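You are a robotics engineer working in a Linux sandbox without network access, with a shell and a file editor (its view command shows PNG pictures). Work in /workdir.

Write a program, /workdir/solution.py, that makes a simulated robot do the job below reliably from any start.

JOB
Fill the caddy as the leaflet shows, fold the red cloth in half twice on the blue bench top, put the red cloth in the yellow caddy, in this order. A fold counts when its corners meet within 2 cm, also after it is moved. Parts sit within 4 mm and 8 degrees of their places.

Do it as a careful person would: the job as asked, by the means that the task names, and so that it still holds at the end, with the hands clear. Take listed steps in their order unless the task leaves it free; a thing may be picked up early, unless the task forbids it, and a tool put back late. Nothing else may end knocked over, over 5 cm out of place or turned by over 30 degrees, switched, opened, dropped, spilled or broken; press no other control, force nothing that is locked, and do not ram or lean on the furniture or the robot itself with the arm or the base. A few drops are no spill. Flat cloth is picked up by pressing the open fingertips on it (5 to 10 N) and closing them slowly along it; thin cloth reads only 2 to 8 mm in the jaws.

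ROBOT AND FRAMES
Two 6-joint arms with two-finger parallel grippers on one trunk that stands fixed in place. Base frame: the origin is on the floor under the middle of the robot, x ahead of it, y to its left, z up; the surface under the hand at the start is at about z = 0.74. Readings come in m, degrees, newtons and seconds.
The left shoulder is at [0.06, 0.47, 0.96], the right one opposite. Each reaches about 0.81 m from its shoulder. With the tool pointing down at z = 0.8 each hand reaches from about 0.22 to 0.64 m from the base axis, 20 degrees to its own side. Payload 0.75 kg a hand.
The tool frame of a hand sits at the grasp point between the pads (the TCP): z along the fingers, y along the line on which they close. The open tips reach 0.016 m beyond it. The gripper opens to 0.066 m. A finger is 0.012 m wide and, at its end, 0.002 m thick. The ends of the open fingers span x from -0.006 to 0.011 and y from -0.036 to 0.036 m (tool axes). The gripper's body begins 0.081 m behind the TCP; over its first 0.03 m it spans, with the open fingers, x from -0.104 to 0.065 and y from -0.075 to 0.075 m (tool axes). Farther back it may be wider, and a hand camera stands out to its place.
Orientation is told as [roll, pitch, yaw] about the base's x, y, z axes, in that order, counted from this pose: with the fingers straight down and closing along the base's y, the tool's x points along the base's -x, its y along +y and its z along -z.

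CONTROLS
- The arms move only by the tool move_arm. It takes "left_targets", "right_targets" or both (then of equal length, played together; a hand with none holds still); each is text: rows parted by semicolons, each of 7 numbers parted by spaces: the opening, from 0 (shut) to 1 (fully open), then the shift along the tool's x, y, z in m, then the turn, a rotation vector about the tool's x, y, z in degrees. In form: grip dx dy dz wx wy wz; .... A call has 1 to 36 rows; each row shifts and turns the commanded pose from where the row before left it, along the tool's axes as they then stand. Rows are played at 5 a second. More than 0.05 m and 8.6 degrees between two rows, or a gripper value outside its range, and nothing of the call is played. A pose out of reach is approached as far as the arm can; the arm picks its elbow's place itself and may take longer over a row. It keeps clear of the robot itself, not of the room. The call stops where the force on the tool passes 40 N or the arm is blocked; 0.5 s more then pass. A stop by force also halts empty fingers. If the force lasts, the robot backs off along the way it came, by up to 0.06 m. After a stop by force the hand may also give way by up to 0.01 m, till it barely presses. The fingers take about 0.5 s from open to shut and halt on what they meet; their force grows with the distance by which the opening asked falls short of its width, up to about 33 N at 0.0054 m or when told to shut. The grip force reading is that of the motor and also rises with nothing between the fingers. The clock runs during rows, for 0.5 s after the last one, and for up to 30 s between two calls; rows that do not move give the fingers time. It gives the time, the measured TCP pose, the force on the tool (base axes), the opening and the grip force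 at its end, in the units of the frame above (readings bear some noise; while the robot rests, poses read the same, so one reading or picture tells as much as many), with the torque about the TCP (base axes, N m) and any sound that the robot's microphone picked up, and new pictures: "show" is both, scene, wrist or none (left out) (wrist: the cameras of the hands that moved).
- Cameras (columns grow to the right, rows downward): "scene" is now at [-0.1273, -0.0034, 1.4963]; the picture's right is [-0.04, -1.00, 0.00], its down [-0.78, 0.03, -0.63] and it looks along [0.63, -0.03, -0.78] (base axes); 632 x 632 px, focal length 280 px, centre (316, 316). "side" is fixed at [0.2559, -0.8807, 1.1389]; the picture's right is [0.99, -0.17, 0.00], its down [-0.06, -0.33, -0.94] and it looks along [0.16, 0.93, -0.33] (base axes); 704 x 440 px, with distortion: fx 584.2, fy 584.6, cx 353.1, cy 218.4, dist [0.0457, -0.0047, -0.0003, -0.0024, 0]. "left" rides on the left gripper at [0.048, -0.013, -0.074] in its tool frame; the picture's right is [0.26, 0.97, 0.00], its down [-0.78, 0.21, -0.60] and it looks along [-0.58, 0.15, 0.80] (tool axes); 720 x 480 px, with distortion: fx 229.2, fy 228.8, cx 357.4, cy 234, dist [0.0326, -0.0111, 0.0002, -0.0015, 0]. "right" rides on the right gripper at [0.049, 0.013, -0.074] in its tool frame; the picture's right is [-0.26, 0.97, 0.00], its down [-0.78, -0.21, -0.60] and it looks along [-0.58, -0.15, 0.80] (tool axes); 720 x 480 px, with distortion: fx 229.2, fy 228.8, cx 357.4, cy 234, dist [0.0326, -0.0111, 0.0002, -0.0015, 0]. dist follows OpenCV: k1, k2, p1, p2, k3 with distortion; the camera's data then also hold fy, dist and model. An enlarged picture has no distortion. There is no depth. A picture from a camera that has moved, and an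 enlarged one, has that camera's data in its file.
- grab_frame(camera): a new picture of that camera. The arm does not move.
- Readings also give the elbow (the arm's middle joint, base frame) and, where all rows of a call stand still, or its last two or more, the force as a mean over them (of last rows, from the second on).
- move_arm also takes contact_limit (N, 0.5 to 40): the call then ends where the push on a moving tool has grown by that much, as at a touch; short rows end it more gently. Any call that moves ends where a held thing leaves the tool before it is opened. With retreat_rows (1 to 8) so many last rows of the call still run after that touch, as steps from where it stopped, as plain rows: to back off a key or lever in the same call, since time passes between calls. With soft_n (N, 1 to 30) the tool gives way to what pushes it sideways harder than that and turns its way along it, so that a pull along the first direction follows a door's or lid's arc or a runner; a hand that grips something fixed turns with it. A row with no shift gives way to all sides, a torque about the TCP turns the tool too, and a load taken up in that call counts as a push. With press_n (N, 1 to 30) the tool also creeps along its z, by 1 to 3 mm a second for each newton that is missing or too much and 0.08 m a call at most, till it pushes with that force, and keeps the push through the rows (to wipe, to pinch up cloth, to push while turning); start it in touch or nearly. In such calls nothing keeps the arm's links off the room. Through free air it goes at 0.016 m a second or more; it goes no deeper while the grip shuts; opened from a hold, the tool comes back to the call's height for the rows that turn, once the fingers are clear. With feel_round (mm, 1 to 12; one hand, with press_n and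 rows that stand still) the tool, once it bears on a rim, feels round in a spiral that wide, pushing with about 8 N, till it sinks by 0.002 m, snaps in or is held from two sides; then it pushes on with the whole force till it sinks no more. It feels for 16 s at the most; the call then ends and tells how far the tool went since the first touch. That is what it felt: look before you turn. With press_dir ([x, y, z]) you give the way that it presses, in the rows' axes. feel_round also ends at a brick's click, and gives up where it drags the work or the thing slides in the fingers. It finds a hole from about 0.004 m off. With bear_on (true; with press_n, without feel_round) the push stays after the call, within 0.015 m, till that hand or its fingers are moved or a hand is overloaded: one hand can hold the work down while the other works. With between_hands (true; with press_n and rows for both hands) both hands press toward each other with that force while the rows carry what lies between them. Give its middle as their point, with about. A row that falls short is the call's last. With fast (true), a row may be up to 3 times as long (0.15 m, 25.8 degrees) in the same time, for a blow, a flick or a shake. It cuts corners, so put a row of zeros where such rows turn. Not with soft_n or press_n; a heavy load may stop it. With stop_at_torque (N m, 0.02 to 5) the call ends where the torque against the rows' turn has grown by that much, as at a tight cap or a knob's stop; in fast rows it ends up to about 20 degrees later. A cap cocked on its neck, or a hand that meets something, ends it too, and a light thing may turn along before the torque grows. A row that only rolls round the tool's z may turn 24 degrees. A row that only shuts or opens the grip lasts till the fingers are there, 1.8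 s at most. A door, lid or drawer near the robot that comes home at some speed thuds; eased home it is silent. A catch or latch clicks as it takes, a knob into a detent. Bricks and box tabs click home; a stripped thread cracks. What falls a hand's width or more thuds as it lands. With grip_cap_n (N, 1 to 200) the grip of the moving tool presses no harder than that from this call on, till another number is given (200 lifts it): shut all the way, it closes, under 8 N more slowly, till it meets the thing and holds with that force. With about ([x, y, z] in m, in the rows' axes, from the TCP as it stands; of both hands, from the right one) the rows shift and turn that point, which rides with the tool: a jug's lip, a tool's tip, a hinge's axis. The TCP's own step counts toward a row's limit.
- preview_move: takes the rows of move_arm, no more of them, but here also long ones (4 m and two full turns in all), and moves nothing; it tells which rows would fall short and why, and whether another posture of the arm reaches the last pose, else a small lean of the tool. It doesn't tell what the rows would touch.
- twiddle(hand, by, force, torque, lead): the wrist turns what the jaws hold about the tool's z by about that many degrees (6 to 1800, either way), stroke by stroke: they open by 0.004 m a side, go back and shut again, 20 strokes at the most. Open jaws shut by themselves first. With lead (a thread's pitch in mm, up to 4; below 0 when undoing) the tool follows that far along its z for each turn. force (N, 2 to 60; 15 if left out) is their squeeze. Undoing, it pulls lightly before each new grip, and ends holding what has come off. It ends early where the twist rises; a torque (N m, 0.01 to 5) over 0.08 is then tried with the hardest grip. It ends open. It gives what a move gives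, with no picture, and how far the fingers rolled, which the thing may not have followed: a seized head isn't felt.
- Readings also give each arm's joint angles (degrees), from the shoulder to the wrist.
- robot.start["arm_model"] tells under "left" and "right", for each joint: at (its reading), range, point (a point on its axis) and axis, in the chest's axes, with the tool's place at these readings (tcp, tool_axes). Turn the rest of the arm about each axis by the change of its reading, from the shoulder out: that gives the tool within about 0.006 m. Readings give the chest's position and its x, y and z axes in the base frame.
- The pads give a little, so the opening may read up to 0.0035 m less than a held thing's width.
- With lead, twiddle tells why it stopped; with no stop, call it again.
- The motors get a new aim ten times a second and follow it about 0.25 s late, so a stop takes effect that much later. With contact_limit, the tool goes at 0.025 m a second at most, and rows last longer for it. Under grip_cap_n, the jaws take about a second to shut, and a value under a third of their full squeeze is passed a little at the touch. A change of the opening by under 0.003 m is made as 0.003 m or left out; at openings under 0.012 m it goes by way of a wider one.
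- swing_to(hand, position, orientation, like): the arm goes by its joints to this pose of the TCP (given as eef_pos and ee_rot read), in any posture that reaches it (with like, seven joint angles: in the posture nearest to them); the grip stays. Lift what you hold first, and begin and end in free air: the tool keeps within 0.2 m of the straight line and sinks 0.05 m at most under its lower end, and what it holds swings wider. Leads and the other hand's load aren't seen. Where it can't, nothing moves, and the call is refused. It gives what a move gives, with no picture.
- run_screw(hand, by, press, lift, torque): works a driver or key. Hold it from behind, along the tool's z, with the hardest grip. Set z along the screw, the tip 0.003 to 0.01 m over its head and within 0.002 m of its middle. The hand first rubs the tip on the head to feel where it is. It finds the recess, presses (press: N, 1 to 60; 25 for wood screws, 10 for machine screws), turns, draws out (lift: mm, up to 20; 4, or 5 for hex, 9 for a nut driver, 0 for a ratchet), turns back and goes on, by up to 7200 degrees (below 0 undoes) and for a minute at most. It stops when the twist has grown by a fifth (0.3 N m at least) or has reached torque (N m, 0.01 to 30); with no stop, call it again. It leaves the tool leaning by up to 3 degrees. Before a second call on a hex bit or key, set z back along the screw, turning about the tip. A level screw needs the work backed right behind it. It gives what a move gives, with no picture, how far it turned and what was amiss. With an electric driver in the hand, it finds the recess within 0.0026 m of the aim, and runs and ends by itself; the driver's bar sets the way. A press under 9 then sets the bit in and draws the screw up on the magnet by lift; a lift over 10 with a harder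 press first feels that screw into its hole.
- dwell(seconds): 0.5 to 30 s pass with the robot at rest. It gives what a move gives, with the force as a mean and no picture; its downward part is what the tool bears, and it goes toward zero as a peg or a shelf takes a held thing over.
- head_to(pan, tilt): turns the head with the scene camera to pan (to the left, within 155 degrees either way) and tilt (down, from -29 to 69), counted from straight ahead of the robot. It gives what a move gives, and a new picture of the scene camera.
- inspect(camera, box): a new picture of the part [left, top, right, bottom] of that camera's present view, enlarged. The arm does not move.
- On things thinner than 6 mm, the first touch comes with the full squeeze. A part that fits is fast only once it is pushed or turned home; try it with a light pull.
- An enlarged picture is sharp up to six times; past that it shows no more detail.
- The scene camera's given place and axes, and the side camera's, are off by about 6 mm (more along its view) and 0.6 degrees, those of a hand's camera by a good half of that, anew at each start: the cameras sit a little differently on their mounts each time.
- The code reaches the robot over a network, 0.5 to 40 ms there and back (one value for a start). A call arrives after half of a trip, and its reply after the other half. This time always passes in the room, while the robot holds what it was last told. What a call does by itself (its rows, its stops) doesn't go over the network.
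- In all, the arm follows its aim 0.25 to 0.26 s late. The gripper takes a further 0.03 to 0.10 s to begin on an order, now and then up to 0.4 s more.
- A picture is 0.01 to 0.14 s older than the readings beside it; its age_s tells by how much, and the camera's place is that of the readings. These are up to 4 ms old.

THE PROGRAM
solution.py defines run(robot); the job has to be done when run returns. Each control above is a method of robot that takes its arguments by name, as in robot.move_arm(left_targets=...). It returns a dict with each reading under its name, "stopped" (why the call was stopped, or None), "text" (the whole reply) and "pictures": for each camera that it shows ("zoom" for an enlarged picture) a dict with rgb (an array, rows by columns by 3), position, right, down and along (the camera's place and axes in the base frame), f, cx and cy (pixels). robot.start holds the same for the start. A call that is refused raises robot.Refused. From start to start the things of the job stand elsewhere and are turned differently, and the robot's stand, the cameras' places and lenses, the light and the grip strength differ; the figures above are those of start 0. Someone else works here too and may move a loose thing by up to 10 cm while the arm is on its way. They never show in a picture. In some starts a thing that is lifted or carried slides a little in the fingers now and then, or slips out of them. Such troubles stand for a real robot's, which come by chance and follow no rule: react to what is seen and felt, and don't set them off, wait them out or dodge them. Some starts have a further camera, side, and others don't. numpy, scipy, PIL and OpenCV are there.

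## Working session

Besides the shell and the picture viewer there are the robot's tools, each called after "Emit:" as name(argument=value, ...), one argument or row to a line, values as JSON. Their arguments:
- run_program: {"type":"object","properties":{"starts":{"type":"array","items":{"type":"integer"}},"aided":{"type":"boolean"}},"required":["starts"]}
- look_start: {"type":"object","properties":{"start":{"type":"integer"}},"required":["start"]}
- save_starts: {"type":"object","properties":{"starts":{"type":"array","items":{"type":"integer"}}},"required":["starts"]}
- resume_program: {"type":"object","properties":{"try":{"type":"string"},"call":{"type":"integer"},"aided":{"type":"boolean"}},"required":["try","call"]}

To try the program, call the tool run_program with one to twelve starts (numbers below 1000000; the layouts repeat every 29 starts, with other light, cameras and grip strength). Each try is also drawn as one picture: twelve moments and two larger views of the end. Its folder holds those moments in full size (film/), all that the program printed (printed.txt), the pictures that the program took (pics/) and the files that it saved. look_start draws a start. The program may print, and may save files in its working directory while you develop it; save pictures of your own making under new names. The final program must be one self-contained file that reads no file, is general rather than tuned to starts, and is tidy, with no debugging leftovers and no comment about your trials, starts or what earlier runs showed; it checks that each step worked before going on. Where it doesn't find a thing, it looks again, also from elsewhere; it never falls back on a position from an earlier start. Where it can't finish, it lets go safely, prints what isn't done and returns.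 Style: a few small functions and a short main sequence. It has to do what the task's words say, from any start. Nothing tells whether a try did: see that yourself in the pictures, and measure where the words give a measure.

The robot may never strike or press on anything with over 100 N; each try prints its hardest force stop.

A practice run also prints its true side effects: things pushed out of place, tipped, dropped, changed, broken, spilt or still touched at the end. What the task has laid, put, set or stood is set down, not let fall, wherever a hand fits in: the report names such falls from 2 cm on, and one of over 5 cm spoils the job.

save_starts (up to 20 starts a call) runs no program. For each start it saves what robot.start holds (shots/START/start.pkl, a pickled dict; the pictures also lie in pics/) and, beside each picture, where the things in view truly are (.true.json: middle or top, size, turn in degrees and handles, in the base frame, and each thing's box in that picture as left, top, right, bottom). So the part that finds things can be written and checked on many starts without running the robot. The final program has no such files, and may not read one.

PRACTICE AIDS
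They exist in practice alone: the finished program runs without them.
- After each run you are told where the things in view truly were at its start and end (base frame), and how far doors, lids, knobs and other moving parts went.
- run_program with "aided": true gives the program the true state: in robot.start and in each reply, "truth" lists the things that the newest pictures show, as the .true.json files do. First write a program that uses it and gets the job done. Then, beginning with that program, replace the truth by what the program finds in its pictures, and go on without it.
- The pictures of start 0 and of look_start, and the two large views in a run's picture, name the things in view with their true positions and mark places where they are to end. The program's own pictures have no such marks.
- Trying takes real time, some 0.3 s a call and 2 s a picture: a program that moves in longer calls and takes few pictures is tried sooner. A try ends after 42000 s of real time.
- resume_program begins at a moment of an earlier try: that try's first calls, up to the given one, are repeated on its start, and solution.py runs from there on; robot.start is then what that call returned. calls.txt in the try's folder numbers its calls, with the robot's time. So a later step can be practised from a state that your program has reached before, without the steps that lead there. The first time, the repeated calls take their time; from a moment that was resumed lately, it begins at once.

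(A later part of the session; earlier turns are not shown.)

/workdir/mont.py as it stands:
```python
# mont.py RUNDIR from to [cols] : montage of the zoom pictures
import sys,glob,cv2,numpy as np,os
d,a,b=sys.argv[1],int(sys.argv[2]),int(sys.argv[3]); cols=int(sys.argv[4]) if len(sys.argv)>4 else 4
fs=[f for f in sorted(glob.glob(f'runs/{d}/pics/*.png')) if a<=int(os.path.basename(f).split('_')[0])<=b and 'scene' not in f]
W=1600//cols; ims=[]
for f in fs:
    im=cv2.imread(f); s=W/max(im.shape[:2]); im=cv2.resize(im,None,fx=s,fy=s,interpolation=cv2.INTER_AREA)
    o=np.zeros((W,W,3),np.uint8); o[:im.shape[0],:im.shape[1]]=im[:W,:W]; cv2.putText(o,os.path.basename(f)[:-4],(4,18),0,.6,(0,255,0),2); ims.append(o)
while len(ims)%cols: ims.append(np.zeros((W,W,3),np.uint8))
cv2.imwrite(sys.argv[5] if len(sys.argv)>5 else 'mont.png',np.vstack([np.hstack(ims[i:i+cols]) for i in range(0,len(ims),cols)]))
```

```bash
cd /workdir && wc -l src/*.py && cat src/f_fold.py
```

```text
   114 src/a_base.py
   161 src/b_item.py
   283 src/b_view.py
   389 src/c_arm.py
   395 src/d_fill.py
    24 src/e1.py
    11 src/e10.py
     6 src/e11.py
    12 src/e12.py
     7 src/e13.py
    14 src/e14.py
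    15 src/e15.py
    23 src/e16.py
     5 src/e17.py
     5 src/e18.py
    35 src/e19.py
    23 src/e2.py
    23 src/e20.py
     6 src/e21.py
     6 src/e22.py
     6 src/e23.py
     6 src/e24.py
    29 src/e3.py
    22 src/e4.py
    41 src/e5.py
    40 src/e6.py
    16 src/e7.py
    20 src/e8.py
    32 src/e9.py
   111 src/e_haul.py
   415 src/f_fold.py
     7 src/g1.py
     7 src/g2.py
    12 src/g3.py
   101 src/g_main.py
    13 src/h1.py
    43 src/h2.py
    35 src/h3.py
    30 src/h4.py
    14 src/h5.py
    25 src/i1.py
     1 src/i2.py
    34 src/j1.py
     8 src/j2.py
    41 src/j3.py
    30 src/j4.py
    15 src/k1.py
    26 src/k2.py
     8 src/l1.py
    11 src/l2.py
    20 src/l3.py
    21 src/m1.py
    40 src/m2.py
     8 src/m3.py
     8 src/m4.py
    29 src/p_cloth.py
    52 src/q_cloth.py
     4 src/r1.py
     4 src/r2.py
     6 src/r3.py
     5 src/r4.py
    40 src/s_cloth.py
   117 src/t_cloth.py
    43 src/u_cloth.py
    31 src/v_cloth.py
    73 src/vis0.py
    82 src/w_cloth.py
   162 src/x_cloth.py
    64 src/x_dev.py
    56 src/x_dev2.py
     9 src/x_resume.py
    63 src/xlib.py
    53 src/y_cloth.py
    54 src/z_cloth.py
  3800 total
# ---------------------------------------------------------------- handling the cloth

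EX, EY = np.eye(3)[:2]
CREASE = 0.023                      # how much cloth stands above the fingertips in a pinch
CLEARANCE = 0.0105                  # between the bench's edge and fingertips that grip what hangs over it


def box_round(points, margin):
    return list(itertools.product(*zip(np.min(points, 0) - margin, np.max(points, 0) + margin)))


def see_cloth(cell):
    """The cloth in an enlarged scene picture, with the arms aside."""
    cell.clear()
    view = cell.scene(box_round(Cloth(cell.turn_head(20)).outline, 0.04))
    cloth_truth(cell,'see',Cloth(view)) #DEV
    return Cloth(view)


def hover(arm, pose, cloth):
    """Go over a pose on the cloth, and measure the hand's place on the cloth's outline."""
    arm.swing(arm.eased(shifted(pose, UP * 0.13)))
    arm.jaws(1)
    view = arm.look()
    eye, information, met = cloth.fit(view)
    print('sight',arm.side,met.sum(),len(met),(gap(arm.eye(),eye)*U).round(1),cloth.shows(view)) #DEV
    if met.sum() >= 25 and norm(gap(view.pose, eye)[:3]) < 0.03:
        arm.doubt[[12, 13], [12, 13]] += 0.003 ** 2
        arm.learn_eye(eye, information)
    elif not cloth.shows(view):
        raise Trouble("the cloth isn't where it was")


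def align(arm, pose, cloth, point, *ways):
    """Look closely at the cloth's sides that lie these ways from a point on it, with the hand turned as in
    the pose, and correct the arm's place by them."""
    rims = np.array([cloth.rim(point, way) for way in ways])
    over = arm.eased(frame(pose[:3, :3], rims.mean(0) + UP * 0.06) @ frame(origin=(-0.035, 0, 0)) @ inv(TIP))
    arm.swing(arm.eased(shifted(over, UP * 0.07)))
    arm.jaws(0)
    arm.move(over)
    seen = Cloth(arm.look(box_round(rims, np.array([0.04, 0.04, 0]))))
    shift = sum(rim - seen.rim(rim - way * 0.022, way) for rim, way in zip(rims, ways))
    print('align',mm(shift)) #DEV
    if norm(shift) > 0.02:
        raise Trouble("the cloth isn't where it was")
    arm.errors = arm.errors + np.r_[np.zeros(12), shift, 0]
    arm.jaws(1)


def rise(arm):
    """Take the push off the bench and go up."""
    arm.cell.play({arm: [(shifted(arm.aim, UP * lift), arm.grip) for lift in (0.02, 0.04)]})
    arm.move(arm.eased(shifted(arm.hand(), UP * 0.1)))


def slide(arm, cloth, start, *goals):
    """Press the open fingertips on the cloth and slide it along the bench."""
    hover(arm, start, cloth)
    arm.press(start, 4)
    arm.move(*goals, step=0.015, press_n=7)
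    say(arm,'slid',goals[-1]) #DEV
    rise(arm)


def clench(cell, arms):
    """Shut the fingers on cloth; where they halt with a weak grip, shut them anew."""
    cell.play({arm: [(arm.aim, 0)] for arm in arms}, grip_cap_n=200)
    for slack in (0.03, 0.05, 0.015, 0.08):
        weak = [arm for arm in arms if arm.reading("gripper_force") < 14]
        if weak:
            print('FIRM',[(a.reading('finger_gap'),a.reading('gripper_force')) for a in weak]) #DEV
            cell.play({arm: [(arm.aim, arm.reading("finger_gap") / 0.066 + slack), (arm.aim, 0)] for arm in weak})


def slip_out(arm, way):
    """Let go of cloth that lies on the lower finger: that one stays, then slides out along a way."""
    across = arm.hand()[:3, 1] * np.sign(arm.hand()[2, 1])
    arm.cell.play({arm: [(shifted(arm.aim, across * 0.033 * x), x) for x in (0.2, 0.3, 0.4)]})
    hand = arm.hand()
    arm.move(*(arm.eased(shifted(hand, way * out + UP * up)) for out, up in ((0.035, 0.004), (0.055, 0.03), (0.06, 0.12))),
             step=0.015)


# ---------------------------------------------------------------- the first fold

def pinch_pose(arm, point, yaw, most):
    """The pose for a pinch that leans no more than the arm needs; None if that is more than `most` degrees."""
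    poses = (tip_pose(point, yaw, tilt) for tilt in rad(np.arange(6, most, 2)))
    return next((pose for pose in poses if arm.stretch(pose) < 0.572), None)


def right_limit(cell):
    """The y to which the cloth is brought for the right hand, which has to stay clear of the filled caddy."""
    tall = max(seat(cell.caddy, part)[1, 3] for part in PARTS)
    return max(0.0, caddy_corners(cell.caddy)[:, 1].max() + 0.04, tall + 0.13)


def fold_place(cell, cloth):
    """Where the middle of the cloth is to lie, so that both hands reach it."""
    return np.array([np.clip(cloth.middle[0] - 0.02, 0.395, 0.41), right_limit(cell) + cloth.width / 2, BENCH + 0.001])


def draw_near(cell, cloth):
    """Slide the flat cloth by its right edge to where the right hand reaches it."""
    start = cloth.rim(cloth.middle, -cloth.leftward) + cloth.leftward * 0.03 - UP * 0.001
    goal = fold_place(cell, cloth) - EY * (cloth.width / 2 - 0.03)
    slide(cell.left, cloth, tip_pose(start, heading(-cloth.leftward)), tip_pose(goal, -np.pi / 2))


def middle_poses(cell, cloth, most, onward):
    """For each hand, its pose for a pinch at its end of the cloth's middle line, shifted onward; None if out of reach."""
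    poses = {}
    for arm, near, far, side, inset in ((cell.left, 0, 3, 1, 0.0125), (cell.right, 1, 2, -1, 0.01)):
        outward, farward = cloth.leftward * side, unit(cloth.corners[far] - cloth.corners[near])
        point = cloth.corners[[near, far]].mean(0) - outward * 0.036
        point = (cloth.rim(point, farward) + cloth.rim(point, -farward)) / 2 + farward * (onward - 0.0015 * side)
        point = point + farward*V.get('poff',{}).get(arm.side,0) #DEV
        poses[arm] = pinch_pose(arm, cloth.rim(point, outward) - outward * inset - UP * 0.001, heading(-outward), most)
    return poses


def straddle(arm, pose):
    """Press the open fingertips on the cloth, anew if they land astray. Gives the aim without the push."""
    point, across = (pose @ TIP)[:3, 3], pose[:3, 1]
    arm.jaws(0.85, grip_cap_n=200)
    for within in (0.003, 0.003, np.inf):
        light = arm.press(pose, 8)
        astray = (arm.tip() - point) @ across
        print('astray',arm.side[0],mm(astray)) #DEV
        if abs(astray) < within:
            return light
        arm.cell.play({arm: [(shifted(light, UP * 0.012), arm.grip)]})
        pose = shifted(pose, -across * astray / 2)


def nip(cell, poses):
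    """Close the pressing fingertips of both hands slowly along the cloth."""
    light = {arm: straddle(arm, pose) for arm, pose in poses.items()}
    A=ab(cell,poses); land_note(cell,poses) #DEV
    cell.play({arm: [(shifted(arm.aim, -UP * 0.0002 * (i % 2)), x) for i, x in enumerate(np.linspace(0.785, 0.18, 10))]
               for arm in poses})
    cell.play({arm: [(light[arm], 0.18), (shifted(light[arm], UP * 0.0005), 0.18)] for arm in poses})
    clench(cell, poses)
    pinch_note(cell,poses,A) #DEV


def kinks(view, cloth):
    """How far beyond the cloth's middle the ridge between the hands is kinked: its steep flanks show pale."""
    onward, across = np.mgrid[-0.05:0.05:0.001, -0.14:0.14:0.001]
    red = redness(sample(view.rgb, view.pixel(cloth.middle + onward[..., None] * cloth.ahead + across[..., None] * cloth.leftward)))
    return onward[red < 0.65 * np.median(red)]


def pinched_evenly(cell, view, cloth, depth):
    """Whether both hands hold the same ridge of cloth, and have drawn the near corners in by about a finger's travel."""
    drawn = [(cloth.corner(near, view) - cloth.corners[3 - near]) @ cloth.ahead + depth for near in (0, 1)]
    print('drawn',mm(drawn),'kinks',len(kinks(view,cloth)),mm(kinks(view,cloth).sum()/(len(kinks(view,cloth))+1e-9))) #DEV
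    return (len(kinks(view, cloth)) < 300 and drawn[0] > 0.012 and max(drawn) < 0.034
            and min(arm.reading("finger_gap") for arm in cell.arms) >= 0.0017)


def unpinch(cell):
    """Open the fingers along the cloth, and go up."""
    cell.play({arm: [(shifted(arm.loaded(arm.aim, -UP * 6), UP * 0.0002 * (i % 2)), x)
                     for i, x in enumerate(np.linspace(0, 1, 12))] for arm in cell.arms})
    for arm in cell.arms:
        rise(arm)


def smoothed(cell, depth):
    """The cloth as it lies once its far half has drawn out any ridge, and drawn all of it from behind the robot's chest."""
    cloth = see_cloth(cell)
    for _ in range(3):
        ridges = np.maximum(depth - cloth.sides, 0.243 - cloth.corners[:2, 0].min())
        print('ridges',mm(ridges)) #DEV
        if ridges.max() < 0.011:
            break
        side = np.clip((ridges[0] - ridges[1]) / ridges.max() * 2, -1, 1)
        point = cloth.middle + cloth.ahead * 0.075 + cloth.leftward * 0.13 * side
        arm, way = min(cell.arms, key=lambda arm: norm(point - arm.shoulder)), cloth.ahead * (ridges.max() + 0.012)
        goal = arm.eased(tip_pose(point + way, heading(way)))
        slide(arm, cloth, shifted(goal, -way), goal)
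        cloth = see_cloth(cell)
    return cloth


def lay_in_half(cell, cloth, poses):
    """Lift the cloth by its middle line, so that it hangs in two halves, and draw it over the bench toward the robot."""
    left, right = ((pose @ TIP)[:3, 3] for pose in poses.values())
    start = frame(turn(UP * heading(np.cross(left - right, UP))), (left + right) / 2)
    half = cloth.depth / 2
    hang, goal = half - CREASE, frame(origin=(0.335, *fold_place(cell, cloth)[1:]))
    rolls, slack = {cell.left: rad(30), cell.right: rad(45)}, {cell.left: -0.003, cell.right: 0.003}

    def go(*stops):
        cell.move({arm: [arm.eased(line @ nudge([x, slack[arm], z, 0, -rolls[arm] * roll, 0]) @ inv(start) @ poses[arm])
                         for line, x, z, roll in stops] for arm in poses}, step=0.02)

    for height in (0.02, half / 2, half + 0.02):
        go((start, 0, height, 0))
    for x, roll in ((0.085, 0), (0.145, 0.55), (0.2, 1)):
        go((goal, x, half + 0.02, roll))
    lnote(cell,'hang') #DEV
    go(*((goal, x, hang * height, roll) for x, height, roll in
         ((0.2, 1.08, 1), (0.165, 0.94, 1), (0.125, 0.82, 0.8), (0.088, 0.63, 0.65), (0.054, 0.41, 0.5),
          (0.024, 0.2, 0.4), (0, 0.063, 0.33))))
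    lnote(cell,'down') #DEV
    cell.play({arm: [(arm.aim, 0.25), (arm.aim, 0.45)] for arm in poses})
    go((goal, -0.04, 0.012, 0.33), (goal, -0.045, 0.04, 0.33), (goal, -0.04, 0.13, 0.33))


def first_fold(cell, depth):
    """Fold the far half of the cloth, which is that deep, on the near half."""
    most, onward = 23, 0
    for _ in range(8):
        cloth = smoothed(cell, depth)
        poses = middle_poses(cell, cloth, most, onward)
        if any(pose is None for pose in poses.values()):
            draw_near(cell, cloth)
            most += 10
            continue
        for arm, pose in poses.items():
            hover(arm, pose, cloth)
        align(cell.left, poses[cell.left], cloth, (poses[cell.left] @ TIP)[:3, 3] - cloth.leftward * 0.025, cloth.ahead)
        cell.left.move(shifted(poses[cell.left], UP * 0.06))
        cell.cloth=cloth #DEV
        nip(cell, poses)
        view = cell.scene(box_round(cloth.outline, 0.04))
        if pinched_evenly(cell, view, cloth, depth):
            return lay_in_half(cell, cloth, poses)
        unpinch(cell)
        onward = onward or -0.005 * np.sign(np.sum(kinks(view, cloth) - 0.009))     # away from the crease that stays
    raise Trouble("the fingers don't get hold of the cloth's middle")


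# ---------------------------------------------------------------- gripping the cloth at the bench's edge

# Where and how the left hand grips: its x on the bench's edge and its yaw and roll; how far the cloth hangs over; the
# left and right corner of its open side, and how far ahead of that side the grip is; from where the lower finger comes in;
# the least thickness of all the layers.
EdgeGrip = collections.namedtuple("EdgeGrip", "x yaw roll overhang corners inset outward least")
END_GRIP = EdgeGrip(0.39, 0, rad(-38), 0.034, (3, 2), -0.06, (0, 0.033, 0), 0.0018)
CORNER_GRIP = EdgeGrip(0.375, rad(45), rad(-57), 0.038, (0, 1), 0.028, (-0.052, 0.019, 0), 0.003)


class Brink:
    """The bench's left edge, over which the folded cloth is slid so that a finger gets under it."""

    def __init__(self, cell, grip):
        """Measure the cloth while it lies flat; find the edge, and feel for it with the hand turned as it will grip."""
        self.cell, self.arm, self.grip, cloth = cell, cell.left, grip, see_cloth(cell)
        self.axes = tip_pose(np.zeros(3), grip.yaw, 0, grip.roll)[:3, :3]
        left, right = map(cloth.corner, grip.corners)
        self.length = norm(left - right)
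        self.offset = inv(self.anchor(cloth)) @ on_bench(left, heading(left - right) - np.pi / 2)
        xs, start = np.arange(grip.x - 0.06, grip.x + 0.1, 0.004), cloth.outline[:, 1].max()
        ys = find_brink(cell.scene(), xs, np.arange(start - 0.06, 1.1, 0.001)) + np.arange(-0.03, 0.03, 0.001)
        self.y = find_brink(cell.scene([(xs[0], ys[0], BENCH), (xs[-1], ys[-1], BENCH)]), xs, ys)
        print('brink',round(self.y,4)) #DEV
        self.errors = self.feel()

    def anchor(self, cloth):
        """What hangs over droops, so the cloth's place is measured at its right corner."""
        return cloth.side_frame(self.grip.corners[1], self.length - 0.05)

    def feel(self):
        """Touch the bench's top and its side with shut fingers. Gives the arm's errors there."""
        arm, x = self.arm, self.grip.x
        top, side = (frame(self.axes, point - way * (np.abs(way @ self.axes[:, :2]) @ [0.006, 0.002])) @ inv(TIP)
                     for way, point in ((-UP, (x, self.y - 0.025, BENCH)), (-EY, (x, self.y, BENCH - 0.012))))
        arm.swing(arm.eased(shifted(top, UP * 0.1)))
        arm.jaws(0)
        arm.doubt[[13, 14], [13, 14]] += 0.005 ** 2
        self.cell.play({arm: [(arm.press(top, 4), 0)]})
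        arm.move(shifted(top, UP * 0.02), shifted(side, EY * 0.021 + UP * 0.032), step=0.02)
        try:
            arm.move(shifted(side, EY * 0.021), step=0.01)
        except Trouble:
            arm.errors[13] -= 0.012     # the fingers have come down on the top
            raise
        self.cell.play({arm: [(shifted(arm.press(side, 2, -EY), EY * 0.012), 0)]})
        say(arm,'off',shifted(side,EY*.012)) #DEV
        arm.move(arm.eased(shifted(side, EY * 0.012 + UP * 0.12)), step=0.02)
        arm.jaws(1)
        return arm.errors

    def slide_out(self):
        """Slide the cloth till its left side hangs over. Gives the cloth and a frame at its left corner."""
        goal = on_bench((self.grip.x - self.grip.inset, self.y + self.grip.overhang))
        for slack in np.linspace(1, 1.8, 5):
            cloth = see_cloth(self.cell)
            corner = self.anchor(cloth) @ self.offset
            print('edge',(gap(goal,corner)*U).round(1)[[0,1,5]],round(self.length,3)); inF(self.cell,'edge',corner) #DEV
            miss = gap(corner, goal)[[0, 1, 5]]
            if np.all(np.abs(miss) / (0.02, 0.004, rad(4)) < slack):
                return cloth, corner
            lead = self.grip.overhang + 0.03 if miss[1] > 0 else self.length - 0.04     # pushed cloth would buckle
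            touch = tip_pose((apply(inv(corner), cloth.middle)[0], -lead, 0.003), -np.pi / 2)
            slide(self.arm, cloth, corner @ touch, shifted(goal @ touch, EY * 0.0025 * np.sign(miss[1])))
        raise Trouble("the cloth doesn't slide to the bench's edge")

    def tab(self, corner):
        """How much of the overhanging cloth comes between the fingers."""
        return apply(corner, EX * self.grip.inset)[1] - self.y - CLEARANCE

    def take(self, cloth, corner):
        """Grip all the overhanging layers from above and below. The lower finger rises as the jaws close,
        and keeps off the bench while it could catch under its top."""
        arm, inset, outward = self.arm, self.grip.inset, corner[:3, :3] @ self.grip.outward
        shut = corner @ frame(self.axes, (inset, -self.tab(corner), 0)) @ inv(TIP)

        def opened(back, height, opening):
            lower = outward * back + UP * height + EY * np.interp(height, (-0.028, -0.02), (0.0045, 0))
            return shifted(shut, lower + shut[:3, 1] * np.sign(shut[2, 1]) * opening / 2)

        arm.errors, under = self.errors, 0.015 - 0.066 * abs(shut[2, 1])
        align(arm, shut, cloth, apply(corner, (inset, -self.grip.overhang - 0.025, 0.002)), -corner[:3, 0] * np.sign(inset))
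        arm.move(arm.eased(opened(1, 0.03, 0.066)), arm.eased(opened(1, under, 0.066)), step=0.02)
        try:
            arm.move(opened(0, under, 0.066), step=0.015)
            arm.settle(opened(0, under, 0.066), 0.002, 2)
            say(arm,'under',opened(0, under, 0.066)) #DEV
            stages = np.linspace((under, 0.066), (0.002, 0.016), 9)[1:]
            self.cell.play({arm: list(zip(arm.aims([opened(0, *stage) for stage in stages]), stages[:, 1] / 0.066))})
            clench(self.cell, [arm])
            say(arm,'shut',opened(0,.002,.016)); inF(self.cell,'shut',corner,1); intool(arm) #DEV
            if arm.reading("finger_gap") < self.grip.least:
                raise Trouble("the fingers haven't got all the layers of the cloth")
        except Trouble:
            arm.grip = 1
            arm.move(opened(0, under, 0.066), *(arm.eased(opened(1, height, 0.066)) for height in (under, 0.03)), step=0.015)
            raise


# ---------------------------------------------------------------- the second fold

def second_fold(cell, brink):
    """Take the left end of the once folded cloth by its faces and lay it over on the right end."""
    arm, inset, length, (cloth, strip) = cell.left, brink.grip.inset, brink.length, brink.slide_out()
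    radius = length / 2 - brink.tab(strip)

    def over(across, height, roll, drift=np.zeros(3)):
        point = (inset, -length / 2 - across * radius, height * radius)
        return arm.eased(shifted(strip @ tip_pose(point, 0, 0, rad(roll)), drift))

    def moved():
        return cloth.corner(1, cell.scene(box_round(cloth.corners[1:2], 0.05))) - cloth.corner(1)

    align(arm, over(1, 0, 45), cloth, apply(strip, (-0.035, 0.035 - length, 0.002)), strip[:3, 0], -strip[:3, 1])
    landing = arm.errors
    arm.move(shifted(arm.hand(), UP * 0.07))
    brink.take(cloth, strip)
    drawn_in = moved().clip(-0.004, 0.004)      # by the closing fingers
    offset = drawn_in * [-1, 2, 0] + [0.003, brink.y + 0.006 - arm.tip()[1], 0]
    ascent = [over(-0.97, 0.08, -38), over(-0.88, 0.22, -38), over(-0.6, 0.42, -20), over(-0.3, 0.48, 5), over(0, 0.48, 30)]
    arm.move(*ascent, step=0.02)
    print('apex',arm.reading("finger_gap")) #DEV
    if arm.reading("finger_gap") < brink.grip.least:
        arm.move(*ascent[::-1], step=0.02)
        slip_out(arm, EY)
        raise Trouble("a layer of the cloth has slipped out of the fingers")
    print('switch',(gap(arm.hand(),arm.hand(None,landing))*U).round(1)) #DEV
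    arm.errors = landing
    arm.move(over(0.3, 0.44, 45), over(0.55, 0.38, 45), over(0.75, 0.3, 45), step=0.02)
    drift = moved()
    print('offset',mm(offset)) #DEV
    for across, height in ((0.88, 0.22), (0.96, 0.16), (1, 0.09), (1, 0.09)):
        print('drift',mm(drawn_in),mm(drift+offset),round(length,3)); across<.9 and inF(cell,'mid',strip) #DEV
        arm.move(over(across, height, 45, drift + offset), step=0.015)
        drift += strip[:3, 1] * (strip[:3, 1] @ (moved() - drift))     # the lower half may be pulled along
    arm.settle(over(1, 0.09, 45, drift + offset), 0.002, 2)
    print('drift',mm(drawn_in),mm(drift+offset),round(length,3)); say(arm,'laid',over(1, 0.09, 45, drift + offset)); inF(cell,'laid',strip,1) #DEV
    slip_out(arm, -strip[:3, 1])
    arm.park(); inF(cell,'fold2',strip,1) #DEV


# ---------------------------------------------------------------- putting the cloth in the caddy

def turn_cloth(cell):
    """Turn the twice folded cloth round on the spot, so that its open corner becomes the near left one."""
    cloth = see_cloth(cell)
    middle = cloth.middle + UP * 0.003
    slide(cell.left, cloth, tip_pose(middle, heading(cloth.leftward)),
          *(tip_pose((0.42, *middle[1:]), yaw) for yaw in (0, -np.pi / 2)))


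def lay_in(cell, brink, errors):
    """Lift the folded cloth by its open corner, let it hang, and lay it out in the bay, where the arm has these errors."""
    arm, (cloth, packet) = cell.left, brink.slide_out()
    size = np.array([cloth.depth, -brink.length, 0])
    brink.take(cloth, packet)
    held = inv(packet) @ arm.hand() @ TIP
    way, length = unit((size - held[:3, 3]) * [1, 1, 0]), norm((size - held[:3, 3])[:2]) - 0.008

    def over(corner, onward, height, lean=-29):
        axes = turn(np.cross(way, UP) * rad(lean)) @ held[:3, :3]
        return arm.eased(corner @ frame(axes, held[:3, 3] * [1, 1, 0] + (way * onward + UP * height) * length) @ inv(TIP))

    arm.move(*(over(packet, *stop) for stop in ((0, 0.05, 0), (0.085, 0.25, -5), (0.25, 0.55, -13), (0.47, 0.8, -20),
                                                 (0.68, 0.97, -26), (0.76, 1.2))), step=0.02)
    cloth_truth(cell,'hang',pic=True); intool(arm) #DEV
    overview(cell)
    arm.errors = errors
    place = cell.caddy @ frame(origin=BAY + (0.009, -0.006, 0) - size / 2)
    if V.get('bench'): place=on_bench((.45,.12))@frame(origin=-size/2) #DEV
    arm.move(shifted(over(packet, 0.76, 1.55), -EY * 0.1), over(place, 0.3, 1.55), over(place, 0.8, 1.45),
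             over(place, 0.82, 1.1))
    cloth_truth(cell,'over',pic=True,F=place) #DEV
    arm.move(*(over(place, onward, height) for onward, height in
               ((0.8, 0.98), (0.72, 0.9), (0.55, 0.72), (0.33, 0.5), (0.13, 0.27), (0, 0.07))), step=0.015)
    say(arm,'laid',over(place,0,.07)); cloth_truth(cell,'laid',pic=True,F=place) #DEV
    slip_out(arm, -place[:3, :3] @ way)
    arm.park(); cloth_truth(cell,'in',pic=True,F=place) #DEV
```

```bash
cd /workdir && ls runs/149_start305/pics | tail -30; cat runs/149_start305/log.txt | tail -40
```

```text
092_zoom.json
092_zoom.png
102_scene.json
102_scene.png
103_zoom.json
103_zoom.png
106_left.json
106_left.png
115_scene.json
115_scene.png
116_zoom.json
116_zoom.png
119_left.json
119_left.png
129_scene.json
129_scene.png
130_zoom.json
130_zoom.png
133_left.json
133_left.png
143_scene.json
143_scene.png
144_zoom.json
144_zoom.png
147_left.json
147_left.png
150_right.json
150_right.png
155_zoom.json
155_zoom.png
STOP 90.9 stopped in row 10 (left hand): the held thing left the tool; the commanded pose is now the [([0.4192, 0.3439, 0.7576], [3.4, -0.3, 4.9])]
Q | t6 20 [21, 21] =20 g20 | t12 -7 [25, 17] =-16 g20
drawn [23, 20] kinks 1129 28
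C see 111.3 [261, 360, 1] rel [[28, -380, 1], [321, -365, 0], [278, 16, 0]] S 486 pairs 279 293 0.756 1.0 
  seen [[-8, -5], [-5, -2], [-10, 0], [-10, -6]] box-own [-10, -6] [-10, -2] size [288, 378] 5
ridges [20, 8]
sight left 50 157 [-0.1 -0.   0.4 -0.1  0.   0.1] True
felt [-0. -1.] [-2, -1, -1] [5.6, -3.7, 14.0]
slid l t 119.3 [0.505 0.314 0.757] [-2.5  1.  -0.5  0.2  0.6  0.3] F [-13.5, 3.9, 9.6] gap 0.066 0.0
C see 124.3 [283, 375, 1] rel [[14, -380, 1], [309, -376, 0], [285, 6, 0]] S 487 pairs 285 295 0.753 1.0 
  seen [[-9, -5], [-7, -2], [-10, -1], [-12, -4]] box-own [-10, -5] [-10, -2] size [292, 377] 3
ridges [14, 4]
sight left 50 172 [-0.2  0.9  0.6 -0.2  0.1 -0. ] True
felt [-0. -1.] [1, 1, 0] [6.6, -4.0, 14.3]
slid l t 132.5 [0.521 0.319 0.757] [-2.6 -0.5 -0.5  0.2  0.3 -0.5] F [-15.8, 3.8, 10.0] gap 0.066 0.1
C see 137.5 [304, 388, 1] rel [[-3, -382, 1], [292, -391, 0], [284, -7, 0]] S 488 pairs 284 295 0.754 1.0 
  seen [[-8, -6], [-5, -2], [-10, 0], [-12, -4]] box-own [-10, -6] [-10, -2] size [291, 378] 0
ridges [16, 5]
sight left 47 171 [ 0.9  1.  -1.  -0.2  0.1 -0. ] True
felt [-0. -1.] [2, 1, -1] [9.5, -2.4, 14.4]
slid l t 145.8 [0.541 0.319 0.758] [-2.9 -0.7 -0.  -0.2  0.6  0.1] F [-14.8, 3.8, 8.7] gap 0.066 0.1
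C see 150.9 [321, 396, 1] rel [[-16, -381, 1], [278, -400, 0], [285, -17, 0]] S 488 pairs 285 294 0.753 1.0 
  seen [[-9, -6], [-6, -2], [-10, 0], [-12, -3]] box-own [-10, -6] [-10, -2] size [290, 377] -2
sight left 122 166 [ 1.  -0.4 -1.5  0.1  0.   0.1] False
sight right 106 166 [-1.4 -0.4 -0.3  0.1 -0.1 -0.1] False
align [-86, 3, 0]
Traceback (most recent call last):
  File "solution.py", line 1903, in run
    try: f(robot)
         ~^^^^^^^
  File "solution.py", line 1996, in run
    flat=see_cloth(cell); first_fold(cell,flat.depth); see_cloth(cell)
                          ~~~~~~~~~~^^^^^^^^^^^^^^^^^
  File "solution.py", line 1678, in first_fold
    align(cell.left, poses[cell.left], cloth, (poses[cell.left] @ TIP)[:3, 3] - cloth.leftward * 0.025, cloth.ahead)
    ~~~~~^^^^^^^^^^^^^^^^^^^^^^^^^^^^^^^^^^^^^^^^^^^^^^^^^^^^^^^^^^^^^^^^^^^^^^^^^^^^^^^^^^^^^^^^^^^^^^^^^^^^^^^^^^^
  File "solution.py", line 1499, in align
    raise Trouble("the cloth isn't where it was")
<run_path>.Trouble: the cloth isn't where it was
```

```bash
cd /workdir && python3 mont.py 149_start305 143 156 3 m1.png
```

```text
(no output)
```

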